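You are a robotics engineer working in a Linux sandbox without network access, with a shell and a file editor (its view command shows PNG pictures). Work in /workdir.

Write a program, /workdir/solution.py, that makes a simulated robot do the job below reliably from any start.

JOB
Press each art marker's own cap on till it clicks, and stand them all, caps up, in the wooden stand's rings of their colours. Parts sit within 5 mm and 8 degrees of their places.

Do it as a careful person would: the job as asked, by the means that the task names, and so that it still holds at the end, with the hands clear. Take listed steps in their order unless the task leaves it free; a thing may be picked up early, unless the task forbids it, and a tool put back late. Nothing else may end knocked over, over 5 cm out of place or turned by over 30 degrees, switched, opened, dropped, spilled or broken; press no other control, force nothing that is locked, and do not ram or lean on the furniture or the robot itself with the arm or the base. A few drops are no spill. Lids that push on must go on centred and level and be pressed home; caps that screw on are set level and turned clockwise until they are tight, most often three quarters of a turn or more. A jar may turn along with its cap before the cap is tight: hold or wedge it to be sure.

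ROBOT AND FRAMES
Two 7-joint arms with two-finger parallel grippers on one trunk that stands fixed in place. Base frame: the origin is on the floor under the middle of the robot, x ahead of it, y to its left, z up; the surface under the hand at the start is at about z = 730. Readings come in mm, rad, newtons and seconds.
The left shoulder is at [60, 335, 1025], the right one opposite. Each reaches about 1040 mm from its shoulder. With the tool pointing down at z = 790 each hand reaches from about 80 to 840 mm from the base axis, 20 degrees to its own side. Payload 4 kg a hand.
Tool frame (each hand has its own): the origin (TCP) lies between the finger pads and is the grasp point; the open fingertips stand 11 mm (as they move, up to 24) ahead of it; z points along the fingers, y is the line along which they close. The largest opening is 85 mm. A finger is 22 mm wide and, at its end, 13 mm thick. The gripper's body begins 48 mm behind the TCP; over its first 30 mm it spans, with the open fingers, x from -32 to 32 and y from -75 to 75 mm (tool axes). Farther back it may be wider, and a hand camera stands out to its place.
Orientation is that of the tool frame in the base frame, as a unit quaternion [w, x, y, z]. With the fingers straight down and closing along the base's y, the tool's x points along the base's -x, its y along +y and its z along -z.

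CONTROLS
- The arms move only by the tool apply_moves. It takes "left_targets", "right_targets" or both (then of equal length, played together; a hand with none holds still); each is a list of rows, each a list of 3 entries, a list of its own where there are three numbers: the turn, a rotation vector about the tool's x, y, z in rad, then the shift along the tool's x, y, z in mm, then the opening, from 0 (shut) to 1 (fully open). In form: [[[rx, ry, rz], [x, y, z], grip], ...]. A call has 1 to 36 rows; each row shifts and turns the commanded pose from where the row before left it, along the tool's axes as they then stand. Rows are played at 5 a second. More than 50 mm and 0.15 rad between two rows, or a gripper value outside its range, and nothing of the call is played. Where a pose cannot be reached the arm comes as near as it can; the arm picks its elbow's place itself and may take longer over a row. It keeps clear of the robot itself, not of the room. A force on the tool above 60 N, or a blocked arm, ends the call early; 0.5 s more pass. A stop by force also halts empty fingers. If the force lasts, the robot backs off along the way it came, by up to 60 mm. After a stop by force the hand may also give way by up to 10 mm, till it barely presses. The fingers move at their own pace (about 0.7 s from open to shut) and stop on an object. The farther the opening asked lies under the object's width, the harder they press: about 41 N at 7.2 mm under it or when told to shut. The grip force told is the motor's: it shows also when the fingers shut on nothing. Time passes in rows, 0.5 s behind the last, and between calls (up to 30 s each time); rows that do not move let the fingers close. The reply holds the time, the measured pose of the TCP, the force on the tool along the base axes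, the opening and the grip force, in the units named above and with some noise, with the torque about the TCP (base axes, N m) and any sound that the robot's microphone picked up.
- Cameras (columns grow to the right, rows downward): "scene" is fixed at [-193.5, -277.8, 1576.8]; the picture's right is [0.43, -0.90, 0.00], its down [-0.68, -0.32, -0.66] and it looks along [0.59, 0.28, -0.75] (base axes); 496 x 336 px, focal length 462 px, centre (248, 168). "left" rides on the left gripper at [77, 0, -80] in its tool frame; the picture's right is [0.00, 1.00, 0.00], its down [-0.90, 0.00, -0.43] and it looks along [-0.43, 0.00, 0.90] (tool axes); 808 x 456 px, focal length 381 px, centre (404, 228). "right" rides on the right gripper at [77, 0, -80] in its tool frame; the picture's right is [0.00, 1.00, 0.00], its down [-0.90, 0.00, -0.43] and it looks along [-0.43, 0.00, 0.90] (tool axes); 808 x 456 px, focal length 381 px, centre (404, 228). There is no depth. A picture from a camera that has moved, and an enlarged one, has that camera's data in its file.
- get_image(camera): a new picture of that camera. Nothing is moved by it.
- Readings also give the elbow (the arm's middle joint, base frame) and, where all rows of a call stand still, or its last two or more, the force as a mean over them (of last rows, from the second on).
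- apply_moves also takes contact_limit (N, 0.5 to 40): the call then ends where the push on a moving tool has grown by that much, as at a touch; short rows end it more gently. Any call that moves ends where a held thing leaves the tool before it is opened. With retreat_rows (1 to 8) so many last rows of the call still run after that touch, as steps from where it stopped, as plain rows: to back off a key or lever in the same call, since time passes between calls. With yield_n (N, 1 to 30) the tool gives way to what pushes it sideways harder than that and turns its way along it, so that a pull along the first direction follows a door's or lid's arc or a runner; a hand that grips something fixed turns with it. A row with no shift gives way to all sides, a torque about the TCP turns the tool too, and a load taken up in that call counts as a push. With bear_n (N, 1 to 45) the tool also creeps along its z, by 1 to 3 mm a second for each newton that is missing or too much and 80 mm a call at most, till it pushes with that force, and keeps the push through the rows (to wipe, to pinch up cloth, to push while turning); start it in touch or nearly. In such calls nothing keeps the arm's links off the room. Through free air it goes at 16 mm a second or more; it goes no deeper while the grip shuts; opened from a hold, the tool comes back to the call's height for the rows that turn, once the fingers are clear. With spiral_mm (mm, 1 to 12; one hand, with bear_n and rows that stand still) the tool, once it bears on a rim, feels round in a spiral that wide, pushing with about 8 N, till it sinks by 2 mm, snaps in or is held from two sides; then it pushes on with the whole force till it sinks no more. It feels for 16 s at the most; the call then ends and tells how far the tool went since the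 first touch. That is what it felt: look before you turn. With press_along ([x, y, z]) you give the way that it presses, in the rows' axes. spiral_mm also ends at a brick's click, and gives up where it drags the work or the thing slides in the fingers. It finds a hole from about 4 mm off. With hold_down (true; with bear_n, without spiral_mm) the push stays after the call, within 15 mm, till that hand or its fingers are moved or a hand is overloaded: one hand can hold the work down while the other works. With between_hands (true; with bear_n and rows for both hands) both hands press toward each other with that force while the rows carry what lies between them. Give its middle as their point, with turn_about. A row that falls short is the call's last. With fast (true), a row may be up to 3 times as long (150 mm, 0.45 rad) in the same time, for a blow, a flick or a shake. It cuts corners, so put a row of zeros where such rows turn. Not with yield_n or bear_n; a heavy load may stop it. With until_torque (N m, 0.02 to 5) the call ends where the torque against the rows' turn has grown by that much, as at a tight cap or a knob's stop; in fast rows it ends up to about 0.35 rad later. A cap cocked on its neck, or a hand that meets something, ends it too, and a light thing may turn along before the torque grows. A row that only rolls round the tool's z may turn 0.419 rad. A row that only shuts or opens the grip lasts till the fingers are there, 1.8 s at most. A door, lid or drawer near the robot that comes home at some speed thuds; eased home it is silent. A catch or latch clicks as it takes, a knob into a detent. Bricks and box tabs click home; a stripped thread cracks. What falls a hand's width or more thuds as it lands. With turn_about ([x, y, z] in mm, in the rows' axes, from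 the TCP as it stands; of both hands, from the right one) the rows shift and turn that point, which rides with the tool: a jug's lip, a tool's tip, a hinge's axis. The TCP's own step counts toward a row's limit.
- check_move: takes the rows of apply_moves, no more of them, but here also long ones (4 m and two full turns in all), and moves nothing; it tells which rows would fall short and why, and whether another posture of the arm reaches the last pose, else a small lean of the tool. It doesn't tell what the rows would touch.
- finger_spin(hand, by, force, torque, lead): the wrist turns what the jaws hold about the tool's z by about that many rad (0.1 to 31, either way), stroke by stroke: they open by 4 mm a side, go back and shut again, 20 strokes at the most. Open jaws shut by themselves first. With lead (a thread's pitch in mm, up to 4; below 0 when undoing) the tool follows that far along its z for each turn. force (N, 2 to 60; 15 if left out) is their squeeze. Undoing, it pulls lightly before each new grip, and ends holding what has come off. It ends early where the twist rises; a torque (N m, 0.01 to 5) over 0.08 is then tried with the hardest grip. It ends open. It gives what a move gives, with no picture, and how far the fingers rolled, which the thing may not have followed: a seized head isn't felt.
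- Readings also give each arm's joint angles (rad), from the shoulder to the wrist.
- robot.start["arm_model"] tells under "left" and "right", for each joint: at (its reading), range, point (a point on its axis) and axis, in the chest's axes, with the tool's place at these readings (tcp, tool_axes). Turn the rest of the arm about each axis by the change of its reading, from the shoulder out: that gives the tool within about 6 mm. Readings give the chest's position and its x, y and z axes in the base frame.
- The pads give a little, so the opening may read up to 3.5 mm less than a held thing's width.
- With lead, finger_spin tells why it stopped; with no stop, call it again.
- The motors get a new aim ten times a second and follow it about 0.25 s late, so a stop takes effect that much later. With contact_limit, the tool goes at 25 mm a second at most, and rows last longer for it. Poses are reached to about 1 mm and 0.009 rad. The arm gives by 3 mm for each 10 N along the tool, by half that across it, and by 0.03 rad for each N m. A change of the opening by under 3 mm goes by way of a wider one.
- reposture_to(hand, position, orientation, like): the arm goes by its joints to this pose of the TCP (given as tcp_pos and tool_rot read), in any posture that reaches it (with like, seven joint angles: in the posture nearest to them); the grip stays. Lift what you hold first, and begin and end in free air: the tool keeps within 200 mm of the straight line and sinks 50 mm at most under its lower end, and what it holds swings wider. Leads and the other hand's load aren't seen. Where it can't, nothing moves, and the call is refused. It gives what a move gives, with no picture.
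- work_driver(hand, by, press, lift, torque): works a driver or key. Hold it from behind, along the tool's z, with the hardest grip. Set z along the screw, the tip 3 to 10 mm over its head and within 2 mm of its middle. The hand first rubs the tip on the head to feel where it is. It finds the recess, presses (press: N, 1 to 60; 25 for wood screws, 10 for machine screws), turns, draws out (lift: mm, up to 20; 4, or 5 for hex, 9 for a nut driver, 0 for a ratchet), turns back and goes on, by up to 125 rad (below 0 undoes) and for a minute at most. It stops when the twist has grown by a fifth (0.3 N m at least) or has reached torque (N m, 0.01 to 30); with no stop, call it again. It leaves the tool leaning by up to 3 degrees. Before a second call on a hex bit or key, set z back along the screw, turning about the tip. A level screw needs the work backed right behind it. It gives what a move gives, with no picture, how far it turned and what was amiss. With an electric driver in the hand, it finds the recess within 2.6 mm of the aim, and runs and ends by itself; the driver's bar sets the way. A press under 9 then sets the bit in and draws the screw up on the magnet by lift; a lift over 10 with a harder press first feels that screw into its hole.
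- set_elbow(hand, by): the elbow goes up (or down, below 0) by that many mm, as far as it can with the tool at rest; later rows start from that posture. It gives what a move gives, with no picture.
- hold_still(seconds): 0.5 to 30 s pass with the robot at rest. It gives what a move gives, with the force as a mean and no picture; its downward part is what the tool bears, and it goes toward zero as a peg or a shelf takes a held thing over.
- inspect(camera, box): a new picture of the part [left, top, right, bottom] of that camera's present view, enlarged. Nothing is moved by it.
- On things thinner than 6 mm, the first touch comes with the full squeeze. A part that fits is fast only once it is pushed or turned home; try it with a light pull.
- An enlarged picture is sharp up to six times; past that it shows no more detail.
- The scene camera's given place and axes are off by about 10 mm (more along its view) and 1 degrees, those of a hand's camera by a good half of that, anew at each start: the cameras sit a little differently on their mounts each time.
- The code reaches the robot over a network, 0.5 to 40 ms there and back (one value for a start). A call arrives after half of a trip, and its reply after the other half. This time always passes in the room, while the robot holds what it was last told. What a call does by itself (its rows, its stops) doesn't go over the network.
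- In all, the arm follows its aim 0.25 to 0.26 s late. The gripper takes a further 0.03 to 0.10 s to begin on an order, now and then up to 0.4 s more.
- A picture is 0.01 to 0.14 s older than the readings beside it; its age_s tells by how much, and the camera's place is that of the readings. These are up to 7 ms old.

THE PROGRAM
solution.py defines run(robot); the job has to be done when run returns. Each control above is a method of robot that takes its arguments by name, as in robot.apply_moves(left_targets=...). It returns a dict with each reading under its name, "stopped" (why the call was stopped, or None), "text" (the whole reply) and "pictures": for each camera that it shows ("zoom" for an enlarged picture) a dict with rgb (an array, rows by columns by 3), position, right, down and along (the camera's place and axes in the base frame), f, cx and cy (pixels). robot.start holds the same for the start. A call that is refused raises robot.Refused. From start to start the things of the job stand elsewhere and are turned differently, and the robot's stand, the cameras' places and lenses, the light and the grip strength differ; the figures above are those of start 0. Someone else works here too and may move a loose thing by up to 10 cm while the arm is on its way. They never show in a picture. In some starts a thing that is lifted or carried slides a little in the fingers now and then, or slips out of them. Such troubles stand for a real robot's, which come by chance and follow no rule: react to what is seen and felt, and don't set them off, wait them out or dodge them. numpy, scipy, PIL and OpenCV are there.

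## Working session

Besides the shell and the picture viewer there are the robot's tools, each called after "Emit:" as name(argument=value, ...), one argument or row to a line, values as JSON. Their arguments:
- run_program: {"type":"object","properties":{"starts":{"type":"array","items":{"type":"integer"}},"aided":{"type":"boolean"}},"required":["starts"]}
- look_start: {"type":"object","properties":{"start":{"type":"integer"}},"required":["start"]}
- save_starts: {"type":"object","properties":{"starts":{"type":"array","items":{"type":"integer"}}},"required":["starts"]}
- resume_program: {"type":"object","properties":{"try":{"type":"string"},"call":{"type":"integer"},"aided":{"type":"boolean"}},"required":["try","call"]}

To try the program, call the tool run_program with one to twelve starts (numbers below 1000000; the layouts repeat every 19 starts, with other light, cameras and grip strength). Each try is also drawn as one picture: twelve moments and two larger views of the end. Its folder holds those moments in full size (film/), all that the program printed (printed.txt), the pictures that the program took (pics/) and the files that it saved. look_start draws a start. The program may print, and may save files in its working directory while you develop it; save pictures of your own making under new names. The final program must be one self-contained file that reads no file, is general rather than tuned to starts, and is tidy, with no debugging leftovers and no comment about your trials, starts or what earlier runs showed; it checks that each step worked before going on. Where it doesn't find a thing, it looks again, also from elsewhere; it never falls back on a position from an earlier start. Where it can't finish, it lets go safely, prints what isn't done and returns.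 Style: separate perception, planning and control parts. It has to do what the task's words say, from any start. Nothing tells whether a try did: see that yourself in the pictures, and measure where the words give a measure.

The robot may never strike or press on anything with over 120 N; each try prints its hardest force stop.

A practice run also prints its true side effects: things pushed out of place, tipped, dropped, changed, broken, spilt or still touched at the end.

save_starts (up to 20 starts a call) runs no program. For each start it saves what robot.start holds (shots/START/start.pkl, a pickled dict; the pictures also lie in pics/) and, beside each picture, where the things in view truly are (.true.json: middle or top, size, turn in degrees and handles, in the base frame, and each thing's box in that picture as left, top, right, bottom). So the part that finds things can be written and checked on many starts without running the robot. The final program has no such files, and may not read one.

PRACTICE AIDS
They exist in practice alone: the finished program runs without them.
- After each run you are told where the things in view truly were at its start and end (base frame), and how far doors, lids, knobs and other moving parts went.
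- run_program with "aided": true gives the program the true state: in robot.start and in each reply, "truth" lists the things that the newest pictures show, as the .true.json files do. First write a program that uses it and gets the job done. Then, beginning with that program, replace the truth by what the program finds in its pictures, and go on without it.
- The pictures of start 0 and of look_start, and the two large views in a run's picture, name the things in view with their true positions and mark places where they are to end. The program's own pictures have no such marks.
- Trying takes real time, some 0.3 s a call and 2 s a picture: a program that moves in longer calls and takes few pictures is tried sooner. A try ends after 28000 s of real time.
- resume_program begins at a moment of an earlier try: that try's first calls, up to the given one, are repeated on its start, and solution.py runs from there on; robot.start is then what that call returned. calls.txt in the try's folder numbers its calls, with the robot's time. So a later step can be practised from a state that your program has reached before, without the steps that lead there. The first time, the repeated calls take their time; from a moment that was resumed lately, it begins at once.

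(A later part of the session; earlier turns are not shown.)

View /workdir/dev/m2.png

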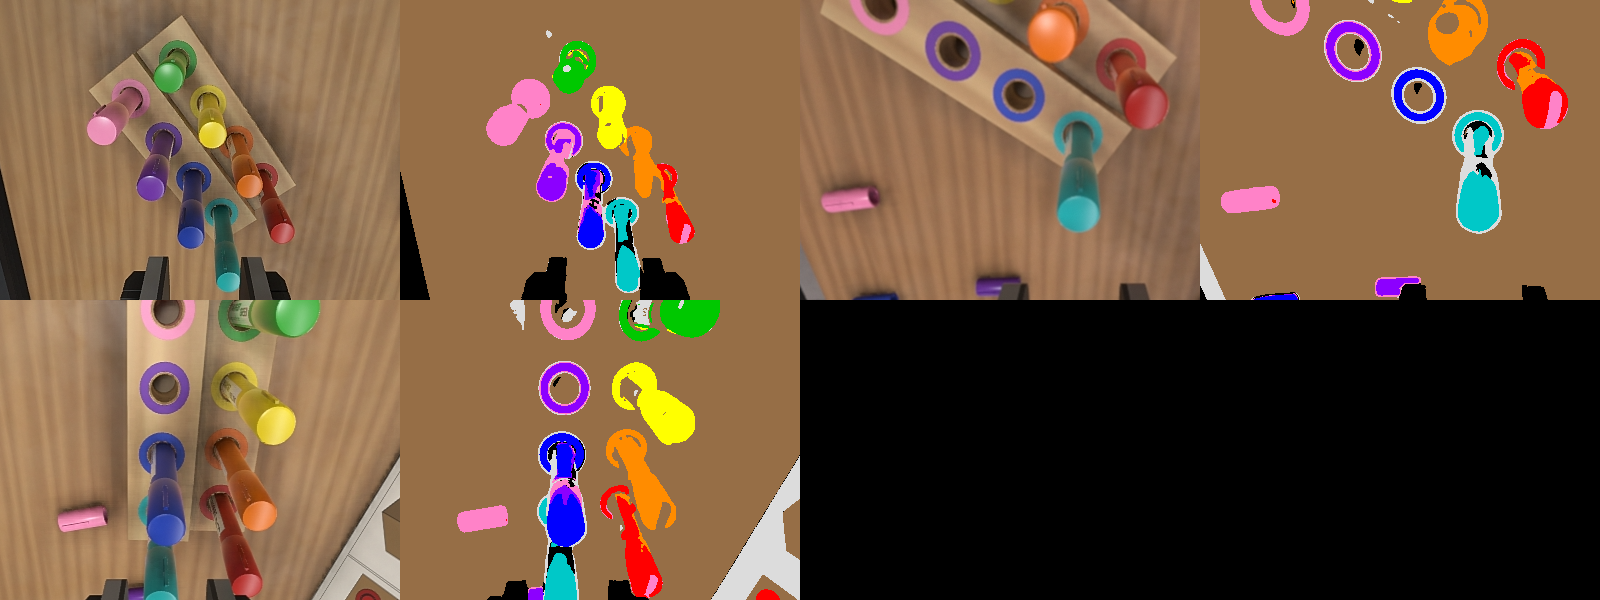

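```bash
cd /workdir/dev; wc -l src/*.py; cat src/a_head.py; cat src/b_see.py
```

```text
  179 src/a_head.py
  519 src/b_see.py
  302 src/c_plan.py
  115 src/d_control.py
  397 src/e_task.py
 1512 total
"""Cap eight art markers and stand them in the rings of their colours.

For each colour the left hand takes the marker and the right hand its cap. The cap is pressed on
in the air till it clicks, the right hand takes the marker over by the end of its cap, and lowers
it into its ring. Lengths are in mm and angles in rad, in the base frame unless said otherwise.
"""
from dataclasses import dataclass

import cv2
import numpy as np
from scipy.optimize import least_squares
from scipy.spatial.transform import Rotation

# ======================================================================================
# The things and the robot
# ======================================================================================

COLOURS = ("red", "orange", "yellow", "green", "teal", "blue", "purple", "pink")
MARKER, CAP, CAPPED = "marker", "cap", "capped marker"
LENGTH = {MARKER: 134.0, CAP: 42.0, CAPPED: 142.0}
BARREL_LENGTH, BARREL_RADIUS, CAP_RADIUS = 100.0, 7.6, 8.9
RADIUS = {MARKER: BARREL_RADIUS, CAP: CAP_RADIUS, CAPPED: CAP_RADIUS}

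TABLE = 730.0
STAND_HALF = (92.0, 48.0)
TIER_HEIGHTS = (44.0, 62.0)
RING_PITCH, RING_RADIUS, RING_INNER = 44.0, 15.9, 10.3
HOLE_DEPTH = 36.0

HANDS = ("left", "right")
SIDE = {"left": 1.0, "right": -1.0}
OTHER = {"left": "right", "right": "left"}
FULL_OPENING = 85.0
CAMERA_PLACE = np.array([77.0, 0.0, -80.0])
CAMERA_AXES = np.array([[0.0, -0.9026, -0.4305], [1.0, 0.0, 0.0], [0.0, -0.4305, 0.9026]])

# ======================================================================================
# Geometry
# ======================================================================================

EX, EY, EZ = np.eye(3)
DOWN = np.diag([-1.0, 1.0, -1.0])
rad = np.radians


def turn(vector):
    return Rotation.from_rotvec(vector).as_matrix()


def turn_vector(matrix):
    return Rotation.from_matrix(matrix).as_rotvec()


def unit(vector):
    vector = np.asarray(vector, float)
    return vector / np.maximum(np.linalg.norm(vector, axis=-1, keepdims=True), 1e-12)


def level(heading):
    """The horizontal unit vector, or vectors, of a heading."""
    return np.stack([np.cos(heading), np.sin(heading), np.zeros_like(heading)], axis=-1)


def heading_of(vector):
    return float(np.arctan2(vector[1], vector[0]))


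def wrap(angle):
    return (angle + np.pi) % (2 * np.pi) - np.pi


def axes_from(x, z):
    """The axes whose x is given and whose z lies nearest to the given one."""
    x = unit(x)
    y = unit(np.cross(z, x))
    return np.stack(np.broadcast_arrays(x, y, np.cross(x, y)), axis=-1)


def combinations(*choices):
    """Every combination of the choices, as one array for each."""
    return [values.ravel() for values in np.meshgrid(*choices, indexing="ij")]


def turns(axis, angles):
    return turn(np.multiply.outer(angles, axis))


@dataclass
class Pose:
    """A position and axes, or arrays of them from which one is to be chosen."""
    p: np.ndarray
    R: np.ndarray

    def __getitem__(self, index):
        return Pose(self.p[index], self.R[index])

    def apply(self, points):
        return points @ self.R.T + self.p

    def inverse(self):
        return Pose(-self.R.T @ self.p, self.R.T)

    def shifted(self, shift):
        return Pose(self.p + shift, self.R)

    def backed(self, distance):
        return self.shifted(-distance * self.R[..., 2])

    def raised_to(self, height):
        return self.shifted(max(height - self.p[2], 0.0) * EZ)

    def backed_to(self, height):
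        return self.backed(max(height - self.p[2], 0.0) / max(-self.R[2, 2], 0.5))


@dataclass
class Rod:
    """A marker from its tail toward its nib, or a cap from its closed end toward its mouth."""
    colour: str
    kind: str
    origin: np.ndarray
    axis: np.ndarray

    def at(self, distance):
        return self.origin + np.multiply.outer(distance, self.axis)

    @property
    def end(self):
        return self.at(LENGTH[self.kind])

    @property
    def middle(self):
        return self.at(LENGTH[self.kind] / 2)

    @property
    def hangs(self):
        """Of a rod in a tool's frame: whether it points away along the fingers."""
        return self.axis[2] < -0.7

    def placed(self, origin, axis):
        return Rod(self.colour, self.kind, origin, unit(axis))

    def carried(self, pose):
        return self.placed(pose.apply(self.origin), pose.R @ self.axis)

    def shifted(self, shift):
        return self.placed(self.origin + shift, self.axis)

    def reversed(self):
        return self.placed(self.end, -self.axis)

    def distance_to(self, points):
        stations = np.clip((points - self.origin) @ self.axis, 0.0, LENGTH[self.kind])
        return np.linalg.norm(points - self.at(stations), axis=-1)


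@dataclass
class Stand:
    """The stand's middle on the table and its heading. The first four colours are the low tier."""
    x: float
    y: float
    heading: float

    @property
    def pose(self):
        return Pose(np.array([self.x, self.y, TABLE]), turn(self.heading * EZ))

    def ring(self, colour):
        return self.pose.apply(RING_PLACES[COLOURS.index(colour)])

    def seat(self, colour):
        """The capped marker as it is to stand in the end."""
        return Rod(colour, CAPPED, self.ring(colour) - HOLE_DEPTH * EZ, EZ)


RING_PLACES = np.array([[(k - 1.5) * RING_PITCH, (tier - 0.5) * STAND_HALF[1], TIER_HEIGHTS[tier]]
                        for tier in (0, 1) for k in range(4)])


# ======================================================================================
# Perception
# ======================================================================================

WOOD, GREY, DARK, UNSEEN = range(len(COLOURS), len(COLOURS) + 4)
# How an edge shows: its class ends there, or gloss may hide that class, or it is darker inside.
PLAIN, GLOSSY, HOLLOW = range(3)
# Log ratios of red and blue to green, less those of the table: the colours, wood, grey, and the
# paler red, orange and yellow of the rings.
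CHROMAS = np.array([[0.88, 0.18], [0.40, -0.66], [-0.12, -0.95], [-0.80, -0.40], [-1.10, 0.28],
                    [-0.48, 0.98], [0.15, 0.98], [0.22, 0.45], [0.02, -0.02], [-0.25, 0.28],
                    [0.68, 0.23], [0.37, -0.37], [-0.13, -0.75]], np.float32)


def chroma(rgb):
    logs = np.log(rgb + 8.0)
    return logs[..., [0, 2]] - logs[..., [1]]


def table_chroma(rgb):
    """The table's colour in a picture that shows wood and grey things: the camera's colour cast."""
    samples = chroma(cv2.blur(rgb, (5, 5))[::4, ::4].astype(np.float32)).reshape(-1, 2)

    def near(centre, radius):
        return samples[np.linalg.norm(samples - centre, axis=1) < radius]

    centres = np.column_stack(combinations(np.arange(-0.1, 0.7, 0.04), np.arange(-0.7, 0.1, 0.04)))
    centre = max(centres, key=lambda c: len(near(c, 0.08)) * len(near(c + CHROMAS[GREY], 0.1)) ** 0.5)
    for radius in (0.12, 0.08):
        centre = np.median(near(centre, radius), axis=0)
    return centre


def sample(image, pixels):
    pixels = pixels.astype(np.float32)
    return cv2.remap(image, pixels[..., 0], pixels[..., 1], cv2.INTER_LINEAR,
                     borderMode=cv2.BORDER_REPLICATE)


class Camera:
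    """What has been learnt of a hand's camera: its colour cast and how it is off on its mount."""

    def __init__(self, picture):
        self.cast = table_chroma(picture["rgb"])
        self.turn, self.shift = np.eye(3), np.zeros(3)

    def set_mount(self, errors):
        self.turn, self.shift = turn(errors[:3]), errors[3:]


class Shot:
    """A picture of a hand's camera, with each pixel sorted into a colour class."""

    def __init__(self, picture, camera, tcp):
        self.camera = camera
        self.focal = picture["f"]
        self.centre = np.array([picture["cx"], picture["cy"]]) - 0.5
        self.axes = axes_from(picture["right"], picture["along"])
        tool_axes = axes_from(self.axes @ CAMERA_AXES[0], self.axes @ CAMERA_AXES[2])
        self.tool = Pose(np.asarray(tcp, float), tool_axes)
        self.rgb = picture["rgb"].astype(np.float32)
        self.size = np.array(self.rgb.shape[1::-1])
        smooth = cv2.GaussianBlur(self.rgb, (0, 0), 0.8)
        self.value = smooth.max(axis=2)
        tint = chroma(smooth) - camera.cast
        self.classes = (tint @ CHROMAS.T - (CHROMAS ** 2).sum(axis=1) / 2).argmax(axis=2) % DARK
        wood = self.value[self.classes == WOOD]
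        daylight = np.median(wood) if wood.size > 5000 else np.median(self.value)
        self.classes[(self.classes >= WOOD) & (self.value < 0.35 * daylight)] = DARK
        self.classes[(self.classes == GREY) & (self.value < 0.62 * daylight)] = DARK
        slope = np.linalg.norm(np.concatenate(np.gradient(smooth, axis=(0, 1)), axis=2), axis=2)
        self.sharpness = cv2.dilate((slope / (0.08 * daylight)).clip(0, 1) ** 2, np.ones((7, 7)))

    @property
    def eye(self):
        return self.tool.apply(CAMERA_PLACE) + self.axes @ self.camera.shift

    def project(self, points):
        seen = (points - self.eye) @ (self.axes @ self.camera.turn)
        return self.centre + self.focal * seen[..., :2] / np.maximum(seen[..., 2:], 1.0)

    def on_plane(self, pixel, height):
        ray = self.axes @ self.camera.turn @ np.append((pixel - self.centre) / self.focal, 1.0)
        return self.eye + ray * (height - self.eye[2]) / min(ray[2], -0.1)

    def _look_up(self, image, points, outside):
        pixels = np.rint(self.project(points)).astype(int)
        inside = ((pixels >= 0) & (pixels < self.size)).all(axis=-1)
        pixels = np.clip(pixels, 0, self.size - 1)
        return np.where(inside, image[pixels[..., 1], pixels[..., 0]], outside)

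    def classes_at(self, points):
        return self._look_up(self.classes, points, UNSEEN)

    def sharpness_at(self, points):
        return self._look_up(self.sharpness, points, 0.8)

    def patches(self, colour, height, least_area, most_area):
        """The middles of the patches of a colour, on the plane of the given height."""
        mask = (self.classes == COLOURS.index(colour)).astype(np.uint8)
        mask = cv2.morphologyEx(mask, cv2.MORPH_OPEN, np.ones((2, 2), np.uint8))
        _, _, stats, middles = cv2.connectedComponentsWithStats(mask)
        found = []
        for pixels, middle in zip(stats[1:, cv2.CC_STAT_AREA], middles[1:]):
            point = self.on_plane(middle, height)
            area = pixels * (np.linalg.norm(point - self.eye) / self.focal) ** 2
            if pixels >= 12 and least_area < area < most_area:
                found.append((area, point))
        return [point for _, point in sorted(found, key=lambda entry: -entry[0])]

    def edges(self, outline, reach):
        """Where the picture shows an outline: edge pixels, their normals, and which are valid."""
        pixels = self.project(outline.points)
        along = self.project(outline.points + 0.1 * outline.tangents) - pixels
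        normals = unit(along[:, ::-1] * [1, -1])
        outward = self.project(outline.points + 0.1 * outline.outwards) - pixels
        normals *= np.where((normals * outward).sum(axis=1) < 0, -1, 1)[:, None]
        steps = np.arange(-np.ceil(reach) - 3, np.ceil(reach) + 3.1, 0.5)
        lines = pixels[:, None] + steps[None, :, None] * normals[:, None]
        spots = np.clip(np.rint(lines).astype(int), 0, self.size - 1)
        classes = self.classes[spots[..., 1], spots[..., 0]]
        colours = sample(self.rgb, lines)
        slope = np.linalg.norm(colours[:, 2:] - colours[:, :-2], axis=2)

        def flanks(values):
            """The means of some values just inside and just outside each step."""
            return (np.mean([np.roll(values, way * k, axis=1)[:, 6:-6] for k in (2, 3, 4, 5)], axis=0)
                    for way in (1, -1))

        within, beyond = flanks(classes == outline.fills)
        shade, light = flanks(colours.max(axis=2))
        contrast = np.select([outline.cues == GLOSSY, outline.cues == HOLLOW],
                             [(0.8 + 0.2 * within - beyond) * (slope[:, 5:-5] > 6),
                              light > 1.15 * shade + 2], within - beyond)
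        nearness = 1 - 0.3 * np.abs(steps[6:-6]) / reach
        best = (contrast.clip(0) ** 2 * np.sqrt(slope[:, 5:-5]) * nearness).argmax(axis=1)
        rows, window = np.arange(len(pixels)), np.arange(-3, 4)
        peak = slope[rows[:, None], best[:, None] + 5 + window]
        peak = (peak - 0.5 * peak.max(axis=1, keepdims=True)).clip(0)
        offsets = steps[best + 6] + 0.5 * (peak @ window) / (peak.sum(axis=1) + 1e-6)
        found = pixels + offsets[:, None] * normals
        valid = (contrast[rows, best] > 0.6) & ((found > 4) & (found < self.size - 5)).all(axis=1)
        return found, normals, valid


@dataclass
class Outline:
    """Points on a thing's rim as a camera sees it, each with the class inside it and its cue."""
    points: np.ndarray
    tangents: np.ndarray
    outwards: np.ndarray
    fills: np.ndarray
    cues: np.ndarray

    @staticmethod
    def join(pieces):
        return Outline(*(np.concatenate([np.broadcast_to(piece[k], (len(piece[0]), width))
                                         for piece in pieces])
                         for k, width in enumerate((3, 3, 3, 1, 1))))


def fit_outlines(model, spreads, reaches, start=0.0):
    """Finds the deviations, of the given spreads, that lay model(deviations) onto the edges seen.

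    The model gives pairs of a shot and an outline. Blur may shift all edges a little outward.
    """
    spreads = np.append(spreads, 0.5)
    scaled = np.append(start / spreads[:-1], 0.0)
    for reach in reaches:
        seen = [shot.edges(outline, reach) for shot, outline in model((scaled * spreads)[:-1])]

        def residuals(values):
            *change, blur = values * spreads
            miss = blur + np.concatenate([
                ((shot.project(outline.points) - found) * normals).sum(axis=1)[valid]
                for (shot, outline), (found, normals, valid) in zip(model(np.array(change)), seen)])
            return np.append(np.sign(miss) * np.sqrt(np.log1p((4 * miss / reach) ** 2)), values)

        scaled = least_squares(residuals, scaled, max_nfev=12, ftol=1e-3).x
    return (scaled * spreads)[:-1]


# ---- The stand ----

CIRCLE = level(np.arange(20) * np.pi / 10)


def stand_outline(stand):
    return Outline.join([(ring + RING_RADIUS * CIRCLE, np.cross(EZ, CIRCLE), CIRCLE, k, PLAIN)
                         for k, ring in enumerate(stand.pose.apply(RING_PLACES))])


def ring_shares(shot, rings):
    """For sets of eight ring centres: how much of each ring shows its colour, and only there."""
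    own = np.arange(len(COLOURS))[:, None]
    on_ring = shot.classes_at(rings[..., None, :] + (RING_RADIUS + RING_INNER) / 2 * CIRCLE[::2])
    around = shot.classes_at(rings[..., None, :] + (RING_RADIUS + 5) * CIRCLE[::2])
    within = shot.classes_at(rings[..., None, :] + 3 * CIRCLE[::5])
< truncated lines 385-388 >
def refine_stand(shot, stand):
    def moved(change):
        return Stand(stand.x + change[0], stand.y + change[1], stand.heading + change[2])

    change = fit_outlines(lambda change: [(shot, stand_outline(moved(change)))],
                          (5, 5, 0.1), (7, 3))
    return moved(change)


def find_stand(shot):
    """The stand, by laying the pattern of its rings over patches of their colours, or None."""
    headings = rad(np.arange(0, 360, 2.0))
    patterns = np.einsum("hij,kj->hki", turns(EZ, headings), RING_PLACES)
    best_score, best = 0.0, None
    for k, colour in enumerate(COLOURS):
        for point in shot.patches(colour, TABLE + RING_PLACES[k, 2], 150, 1200)[:6]:
            middles = point - patterns[:, k]
            scores = ring_shares(shot, middles[:, None] + patterns).sum(axis=1)
            h = scores.argmax()
            if scores[h] > best_score:
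                best_score, best = scores[h], Stand(*middles[h, :2], headings[h])
    if best is None:
        return None
    stand = refine_stand(shot, best)
    shares = ring_shares(shot, stand.pose.apply(RING_PLACES))
    return stand if shares.sum() > 3.0 and np.sum(shares > 0.35) >= 4 else None


# ---- The cameras' mounts ----

def pad_outline(tool):
    """The rims of the two pads of the fully open fingers."""
    tip, inner, outer, half = 10.8, 42.4, 50.7, 9.7
    rims = (([half, inner + 1.5, tip], [half, outer - 1.5, tip], EZ),
            ([half - 2, inner, tip], [2 - half, inner, tip], EZ - EY),
            ([-half, inner, tip - 3], [-half, inner, tip - 25], -EX - EY),
            ([half, outer, tip - 1.5], [half, outer, tip - 7], EY))
    pieces = []
    for mirror in ([1, 1, 1], [1, -1, 1]):
        for first, last, outward in rims:
            points = tool.apply(np.linspace(first, last, 6) * mirror)
            pieces.append((points, unit(points[-1] - points[0]), tool.R @ (outward * mirror), DARK,
                           PLAIN))
    return Outline.join(pieces)


def rough_mount(shots):
    """The shift of a camera that best lays the pads' rims onto the fingers in its pictures."""
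    steps = np.arange(-21.0, 21.1, 1.5)
    shifts = np.column_stack(combinations(steps, steps, steps))
    scores = np.zeros(len(shifts))
    for shot in shots:
        rims = pad_outline(shot.tool)
        points = rims.points[::2] - (shifts @ shot.axes.T)[:, None]
        margin = 1.3 * unit(rims.outwards[::2])
        scores += ((shot.classes_at(points - margin) == DARK)
                   & (shot.classes_at(points + margin) < DARK)).sum(axis=1)
    return shifts[scores.argmax()]


def calibrate(camera, shots):
    """Sets a camera's mount from its view of its own fingers and of the stand's rings.

    Returns whether the pictures confirm the result.
    """
    camera.set_mount(np.zeros(6))
    start = np.append(np.zeros(3), rough_mount(shots))
    camera.set_mount(start)
    sights = [(shot, find_stand(shot)) for shot in shots]
    sights = [(shot, stand) for shot, stand in sights if stand]
    first = sights[0][1] if sights else None
    sights = [shot for shot, stand in sights
              if np.hypot(stand.x - first.x, stand.y - first.y) < 14
              and abs(wrap(stand.heading - first.heading)) < rad(4)]

    def model(change):
        camera.set_mount(start + change[:6])
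        pairs = [(shot, pad_outline(shot.tool)) for shot in shots]
        if sights:
            rings = stand_outline(Stand(first.x + change[6], first.y + change[7],
                                        first.heading + change[8]))
            rings.points = rings.points + change[9] * EZ
            pairs += [(shot, rings) for shot in sights]
        return pairs

    change = fit_outlines(model, [0.007] * 3 + [3] * 3 + [10, 10, 0.1, 3], (10, 6, 3, 3))
    camera.set_mount(start + change[:6])
    agreements = []
    for shot in shots:
        rims = pad_outline(shot.tool)
        found, _, valid = shot.edges(rims, 3)
        near = np.linalg.norm(found - shot.project(rims.points), axis=1) < 1.2
        agreements.append(np.mean(valid & near))
    return max(agreements) > 0.65


# ---- Markers and caps ----

OWN = -1
CLIP_STATION = 115
# Stretches that a rod shows whichever way its label is turned: from, to, radius and class.
STRETCHES = {
    MARKER: [(2, 20, BARREL_RADIUS, OWN), (89.5, 98.5, BARREL_RADIUS, OWN), (102, 112, 6.4, GREY),
             (118, 124, 4.1, GREY)],
    CAP: [(2, 20, CAP_RADIUS, OWN), (23, 40, CAP_RADIUS, OWN)],
    CAPPED: [(2, 20, BARREL_RADIUS, OWN), (102, 113, CAP_RADIUS, OWN),
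             (CLIP_STATION, 138, CAP_RADIUS, OWN)]}
# Where its own colour ends: station, direction, radius, the radius of what comes next, and cue.
RIMS = {MARKER: [(0, -1, 7.0, 0, PLAIN), (BARREL_LENGTH, 1, 7.3, 6.4, PLAIN),
                 (126, -1, 2.2, 3.8, PLAIN)],
        CAP: [(0, -1, 8.5, 0, GLOSSY), (LENGTH[CAP], 1, 8.9, 0, PLAIN)],
        CAPPED: [(0, -1, 7.0, 0, PLAIN), (LENGTH[CAPPED], 1, 8.5, 0, GLOSSY)]}
MOUTH_RADIUS = 6.9


def facing_frame(origins, axes, eye):
    """For rods: the directions across them toward the eye and sideways, and the eye's distance."""
    toward = eye - origins
    toward = toward - (toward * axes).sum(axis=-1, keepdims=True) * axes
    return unit(toward), np.cross(axes, unit(toward)), np.linalg.norm(toward, axis=-1)


def rod_outline(rod, eye, swell=0.0):
    """A rod's sides and rims as seen from the eye. Its sides may seem wider by the swell."""
    own = COLOURS.index(rod.colour)
    near, aside, distance = facing_frame(rod.origin, rod.axis, eye)
    pieces = []
    for first, last, radius, fill in STRETCHES[rod.kind]:
        if (rod.kind, first) == (CAPPED, CLIP_STATION):
            continue
        limb = np.arccos(min(radius / distance, 1.0))
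        for side in (-1, 1):
            outward = np.cos(limb) * near + side * np.sin(limb) * aside
            pieces.append((rod.at(np.linspace(first, last, 5)) + (radius + swell) * outward, rod.axis,
                           outward, own if fill == OWN else fill, PLAIN))
    angles = np.linspace(-0.8, 0.8, 7)[:, None]
    spokes = np.cos(angles) * near + np.sin(angles) * aside
    tangents = np.cross(rod.axis, spokes)
    for station, direction, radius, next_radius, cue in RIMS[rod.kind]:
        centre = rod.at(station)
        if direction * (eye - centre) @ rod.axis > 0:
            radius = next_radius or -radius
        pieces.append((centre + radius * spokes, tangents, direction * rod.axis, own, cue))
    if rod.kind == CAP:
        shows = distance < 150 and unit(eye - rod.end) @ rod.axis > 0.15
        pieces.append((rod.end + MOUTH_RADIUS * spokes, tangents, spokes, UNSEEN,
                       HOLLOW if shows else PLAIN))
    return Outline.join(pieces)


def rod_scores(shot, colour, kind, origins, axes, hidden=None):
    """How well rods with these origins and axes match the picture; 1 is a full match.

    A rod with a hidden stretch (from, to) need not show there, nor be wholly in the picture.
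    """
    own, radius = COLOURS.index(colour), RADIUS[kind]
    near, aside, _ = facing_frame(origins, axes, shot.eye)

    def share(wanted, stations, sideways, toward):
        """The share of some probes, laid out in each rod's frame, that show the wanted classes."""
        stations, sideways = combinations(stations, sideways)
        points = ((origins + np.reshape(toward, (-1, 1)) * near)[:, None]
                  + stations[:, None] * axes[:, None] + sideways[:, None] * aside[:, None])
        weights = np.zeros(UNSEEN + 1)
        weights[UNSEEN] = 0.8 if hidden else 0.0
        weights[wanted] = 1.0
        excused = 0.7 * ((hidden[0] < stations) & (stations < hidden[1])) if hidden else 0.0
        return np.maximum(weights[shot.classes_at(points)], excused).mean(axis=1)

    foreign = [k for k in range(UNSEEN) if k != own]
    score = np.ones(len(origins))
    for first, last, girth, fill in STRETCHES[kind]:
        stations = np.linspace(first + 1, last - 1, 3)
        inside = share(own if fill == OWN else fill, stations, np.array([-0.7, 0, 0.7]) * girth,
                       0.7 * girth)
        score *= 0.15 + 0.85 * inside
        if fill == OWN:
            for side in (-1, 1):
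                score *= 0.6 + 0.4 * share(foreign, stations, [side * (girth + 2.5)], 0.0)
    for station, direction, girth, next_radius, _ in RIMS[kind]:
        if next_radius:
            continue
        centres = origins + station * axes
        faces = direction * ((shot.eye - centres) * axes).sum(axis=1) > 0
        score *= 0.4 + 0.6 * share(foreign, [station + 3 * direction], (-2, 2),
                                   np.where(faces, -girth - 1, girth + 1))
        if hidden and not hidden[0] < station < hidden[1]:
            circles = centres[:, None] + girth * (CIRCLE[:, :1] * near[:, None]
                                                  + CIRCLE[:, 1:2] * aside[:, None])
            sharpness = shot.sharpness_at(circles)
            near_arc, far_arc = (sharpness[:, np.arange(-3, 4) + k].mean(axis=1) for k in (0, 10))
            score *= np.where(faces, (0.6 + 0.4 * near_arc) * (0.2 + 0.8 * far_arc ** 2),
                              0.2 + 0.8 * near_arc ** 2)
    if kind == MARKER:
        score *= 0.6 + 0.4 * share(own, (128, 130), (0,), 1.0)
    if kind != CAP:
        score *= 0.4 + 0.6 * share([own, GREY], np.arange(26, 87, 12), (-2.5, 2.5), radius - 0.5)
    return score


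def rod_score(shot, rod, hidden=None):
    return rod_scores(shot, rod.colour, rod.kind, rod.origin[None], rod.axis[None], hidden)[0]


def match_rod(shot, guess, hidden, pivot, shifts, tilts, least_score=0.1):
    """A partly hidden rod near a guess, or None.

    Shifts (three) and tilts (two, about the pivot) are vectors as long as their likely errors.
    """
    shifts, tilts = np.array(shifts), np.array(tilts)

    def moved(changes):
        R = turn(changes[..., 3:] @ tilts)
        return pivot + R @ (guess.origin - pivot) + changes[..., :3] @ shifts, R @ guess.axis

    scatter, best = np.random.default_rng(0), np.zeros((1, 5))
    for spread in (1.3, 0.4, 0.15):
        tried = np.concatenate([best, scatter.choice(best, 4000) + scatter.normal(0, spread, (4000, 5))])
        scores = rod_scores(shot, guess.colour, guess.kind, *moved(tried), hidden)
        best = tried[np.argsort(-scores * np.exp(-0.12 * (tried ** 2).sum(axis=1)))[:40]]
    scale = shot.focal / guess.distance_to(shot.eye)
    change = fit_outlines(lambda c: [(shot, rod_outline(guess.placed(*moved(c[:5])), shot.eye, c[5]))],
                          [1] * 5 + [0.5], (max(2 * scale, 4), max(scale, 3), 3), np.append(best[0], 0))
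    rod = guess.placed(*moved(change[:5]))
    return rod if rod_score(shot, rod, hidden) > least_score else None


def lying_height(kind):
    return TABLE + (BARREL_RADIUS if kind == MARKER else CAP_RADIUS if kind == CAP else 8.3)


def refine_lying(shot, rod):
    def moved(change):
        axis = level(heading_of(rod.axis) + change[2])
        middle = rod.middle + np.append(change[:2], 0.0)
        return rod.placed(middle - LENGTH[rod.kind] / 2 * axis, axis)

    scale = shot.focal / np.linalg.norm(rod.middle - shot.eye)
    change = fit_outlines(lambda change: [(shot, rod_outline(moved(change), shot.eye))],
                          (4, 4, 0.15), (max(3, 4 * scale), 3))
    return moved(change)


def find_lying(shot, colour, kind):
    """The marker, cap or capped marker of a colour that lies on the table, or None.

    A cap's two ends are not told apart.
    """
    length = LENGTH[kind]
    if kind == CAP:
        sweep = combinations(rad(np.arange(0, 180, 10)), (-4, 0, 4), (-3, 0, 3))
    else:
        sweep = combinations(rad(np.arange(0, 360, 5)), np.arange(-60, 61, 6), (0,))
    nudges = combinations(rad(np.arange(-5, 5.1, 1.25)), (-4, -2, 0, 2, 4), np.arange(-3, 4))

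    def best_of(middle, heading, changes):
        axes = level(heading + changes[0])
        middles = middle + changes[1][:, None] * axes + changes[2][:, None] * np.cross(EZ, axes)
        scores = rod_scores(shot, colour, kind, middles - length / 2 * axes, axes)
        k = scores.argmax()
        return scores[k], middles[k], heading + changes[0][k]

    matches = [best_of(*best_of(point, 0.0, sweep)[1:], nudges)
               for point in shot.patches(colour, lying_height(kind), 150, 3500)[:6]]
    score, middle, heading = max(matches, key=lambda match: match[0], default=(0, None, None))
    if score < 0.5:
        return None
    axis = level(heading)
    return refine_lying(shot, Rod(colour, kind, middle - length / 2 * axis, axis))


def find_held(shot, guess):
    """A rod in the fingers of the hand that took the picture, in that tool's frame, or None."""
    axis = unit(guess.axis * [1, 0, 1])
    guess = guess.placed(guess.middle * [1, 0, 1] - LENGTH[guess.kind] / 2 * axis, axis)
    rod, closing = guess.carried(shot.tool), shot.tool.R[:, 1]
    across = np.cross(rod.axis, closing)
    hidden = (-9, 22) if rod.kind == CAP else (112, 141) if guess.hangs else (-9, 88)
    seen = match_rod(shot, rod, hidden, shot.tool.apply(14 * EZ),
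                     (6 * rod.axis, 1.5 * across, 0.6 * closing), (0.09 * closing, 0.008 * across))
    return seen and seen.carried(shot.tool.inverse())


def find_offered(shot, guess, closing):
    """A rod that the other hand holds out, its fingers closing this way, or None."""
    across = np.cross(guess.axis, closing)
    return match_rod(shot, guess, (-9, 88), guess.at(BARREL_LENGTH),
                     (3 * guess.axis, 4 * across, 1.9 * closing), (0.06 * closing, 0.009 * across))


def find_standing(shot, seat):
    """The capped marker that stands in its seat, or None."""
    return match_rod(shot, seat, (-9, 88), seat.at(HOLE_DEPTH), (3 * EZ, EX, EY),
                     (0.025 * EX, 0.025 * EY))


def shows_mouth(shot, cap):
    """Whether the end of a cap that faces the camera is hollow."""
    end, outward = (cap.end, cap.axis) if (shot.eye - cap.middle) @ cap.axis > 0 else (
        cap.origin, -cap.axis)
    spokes = CIRCLE @ np.roll(axes_from(outward, shot.eye - end), -1, axis=1).T
    middle, rim = (sample(shot.value, shot.project(end + radius * spokes)[None])
                   for radius in (3.5, CAP_RADIUS - 1.0))
    return np.median(middle) < 0.7 * np.median(rim)


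def find_clutter(shot, rod):
    """Points of the other things that lie on the table round a rod."""
    steps = np.arange(-110.0, 110.1, 2.0)
    grid = rod.middle + np.stack(np.meshgrid(steps, steps, [0.0]), axis=-1)[:, :, 0]
    classes = shot.classes_at(grid)
    grey = (classes == GREY).astype(np.uint8)
    floor = cv2.dilate(cv2.erode(grey, np.ones((12, 12))), np.ones((22, 22)))
    filled = (classes < WOOD) | (grey > floor)
    filled &= rod.distance_to(grid) > RADIUS[rod.kind] + 5
    filled = cv2.morphologyEx(filled.astype(np.uint8), cv2.MORPH_OPEN, np.ones((3, 3)))
    return grid[filled > cv2.erode(filled, np.ones((3, 3)))]
```

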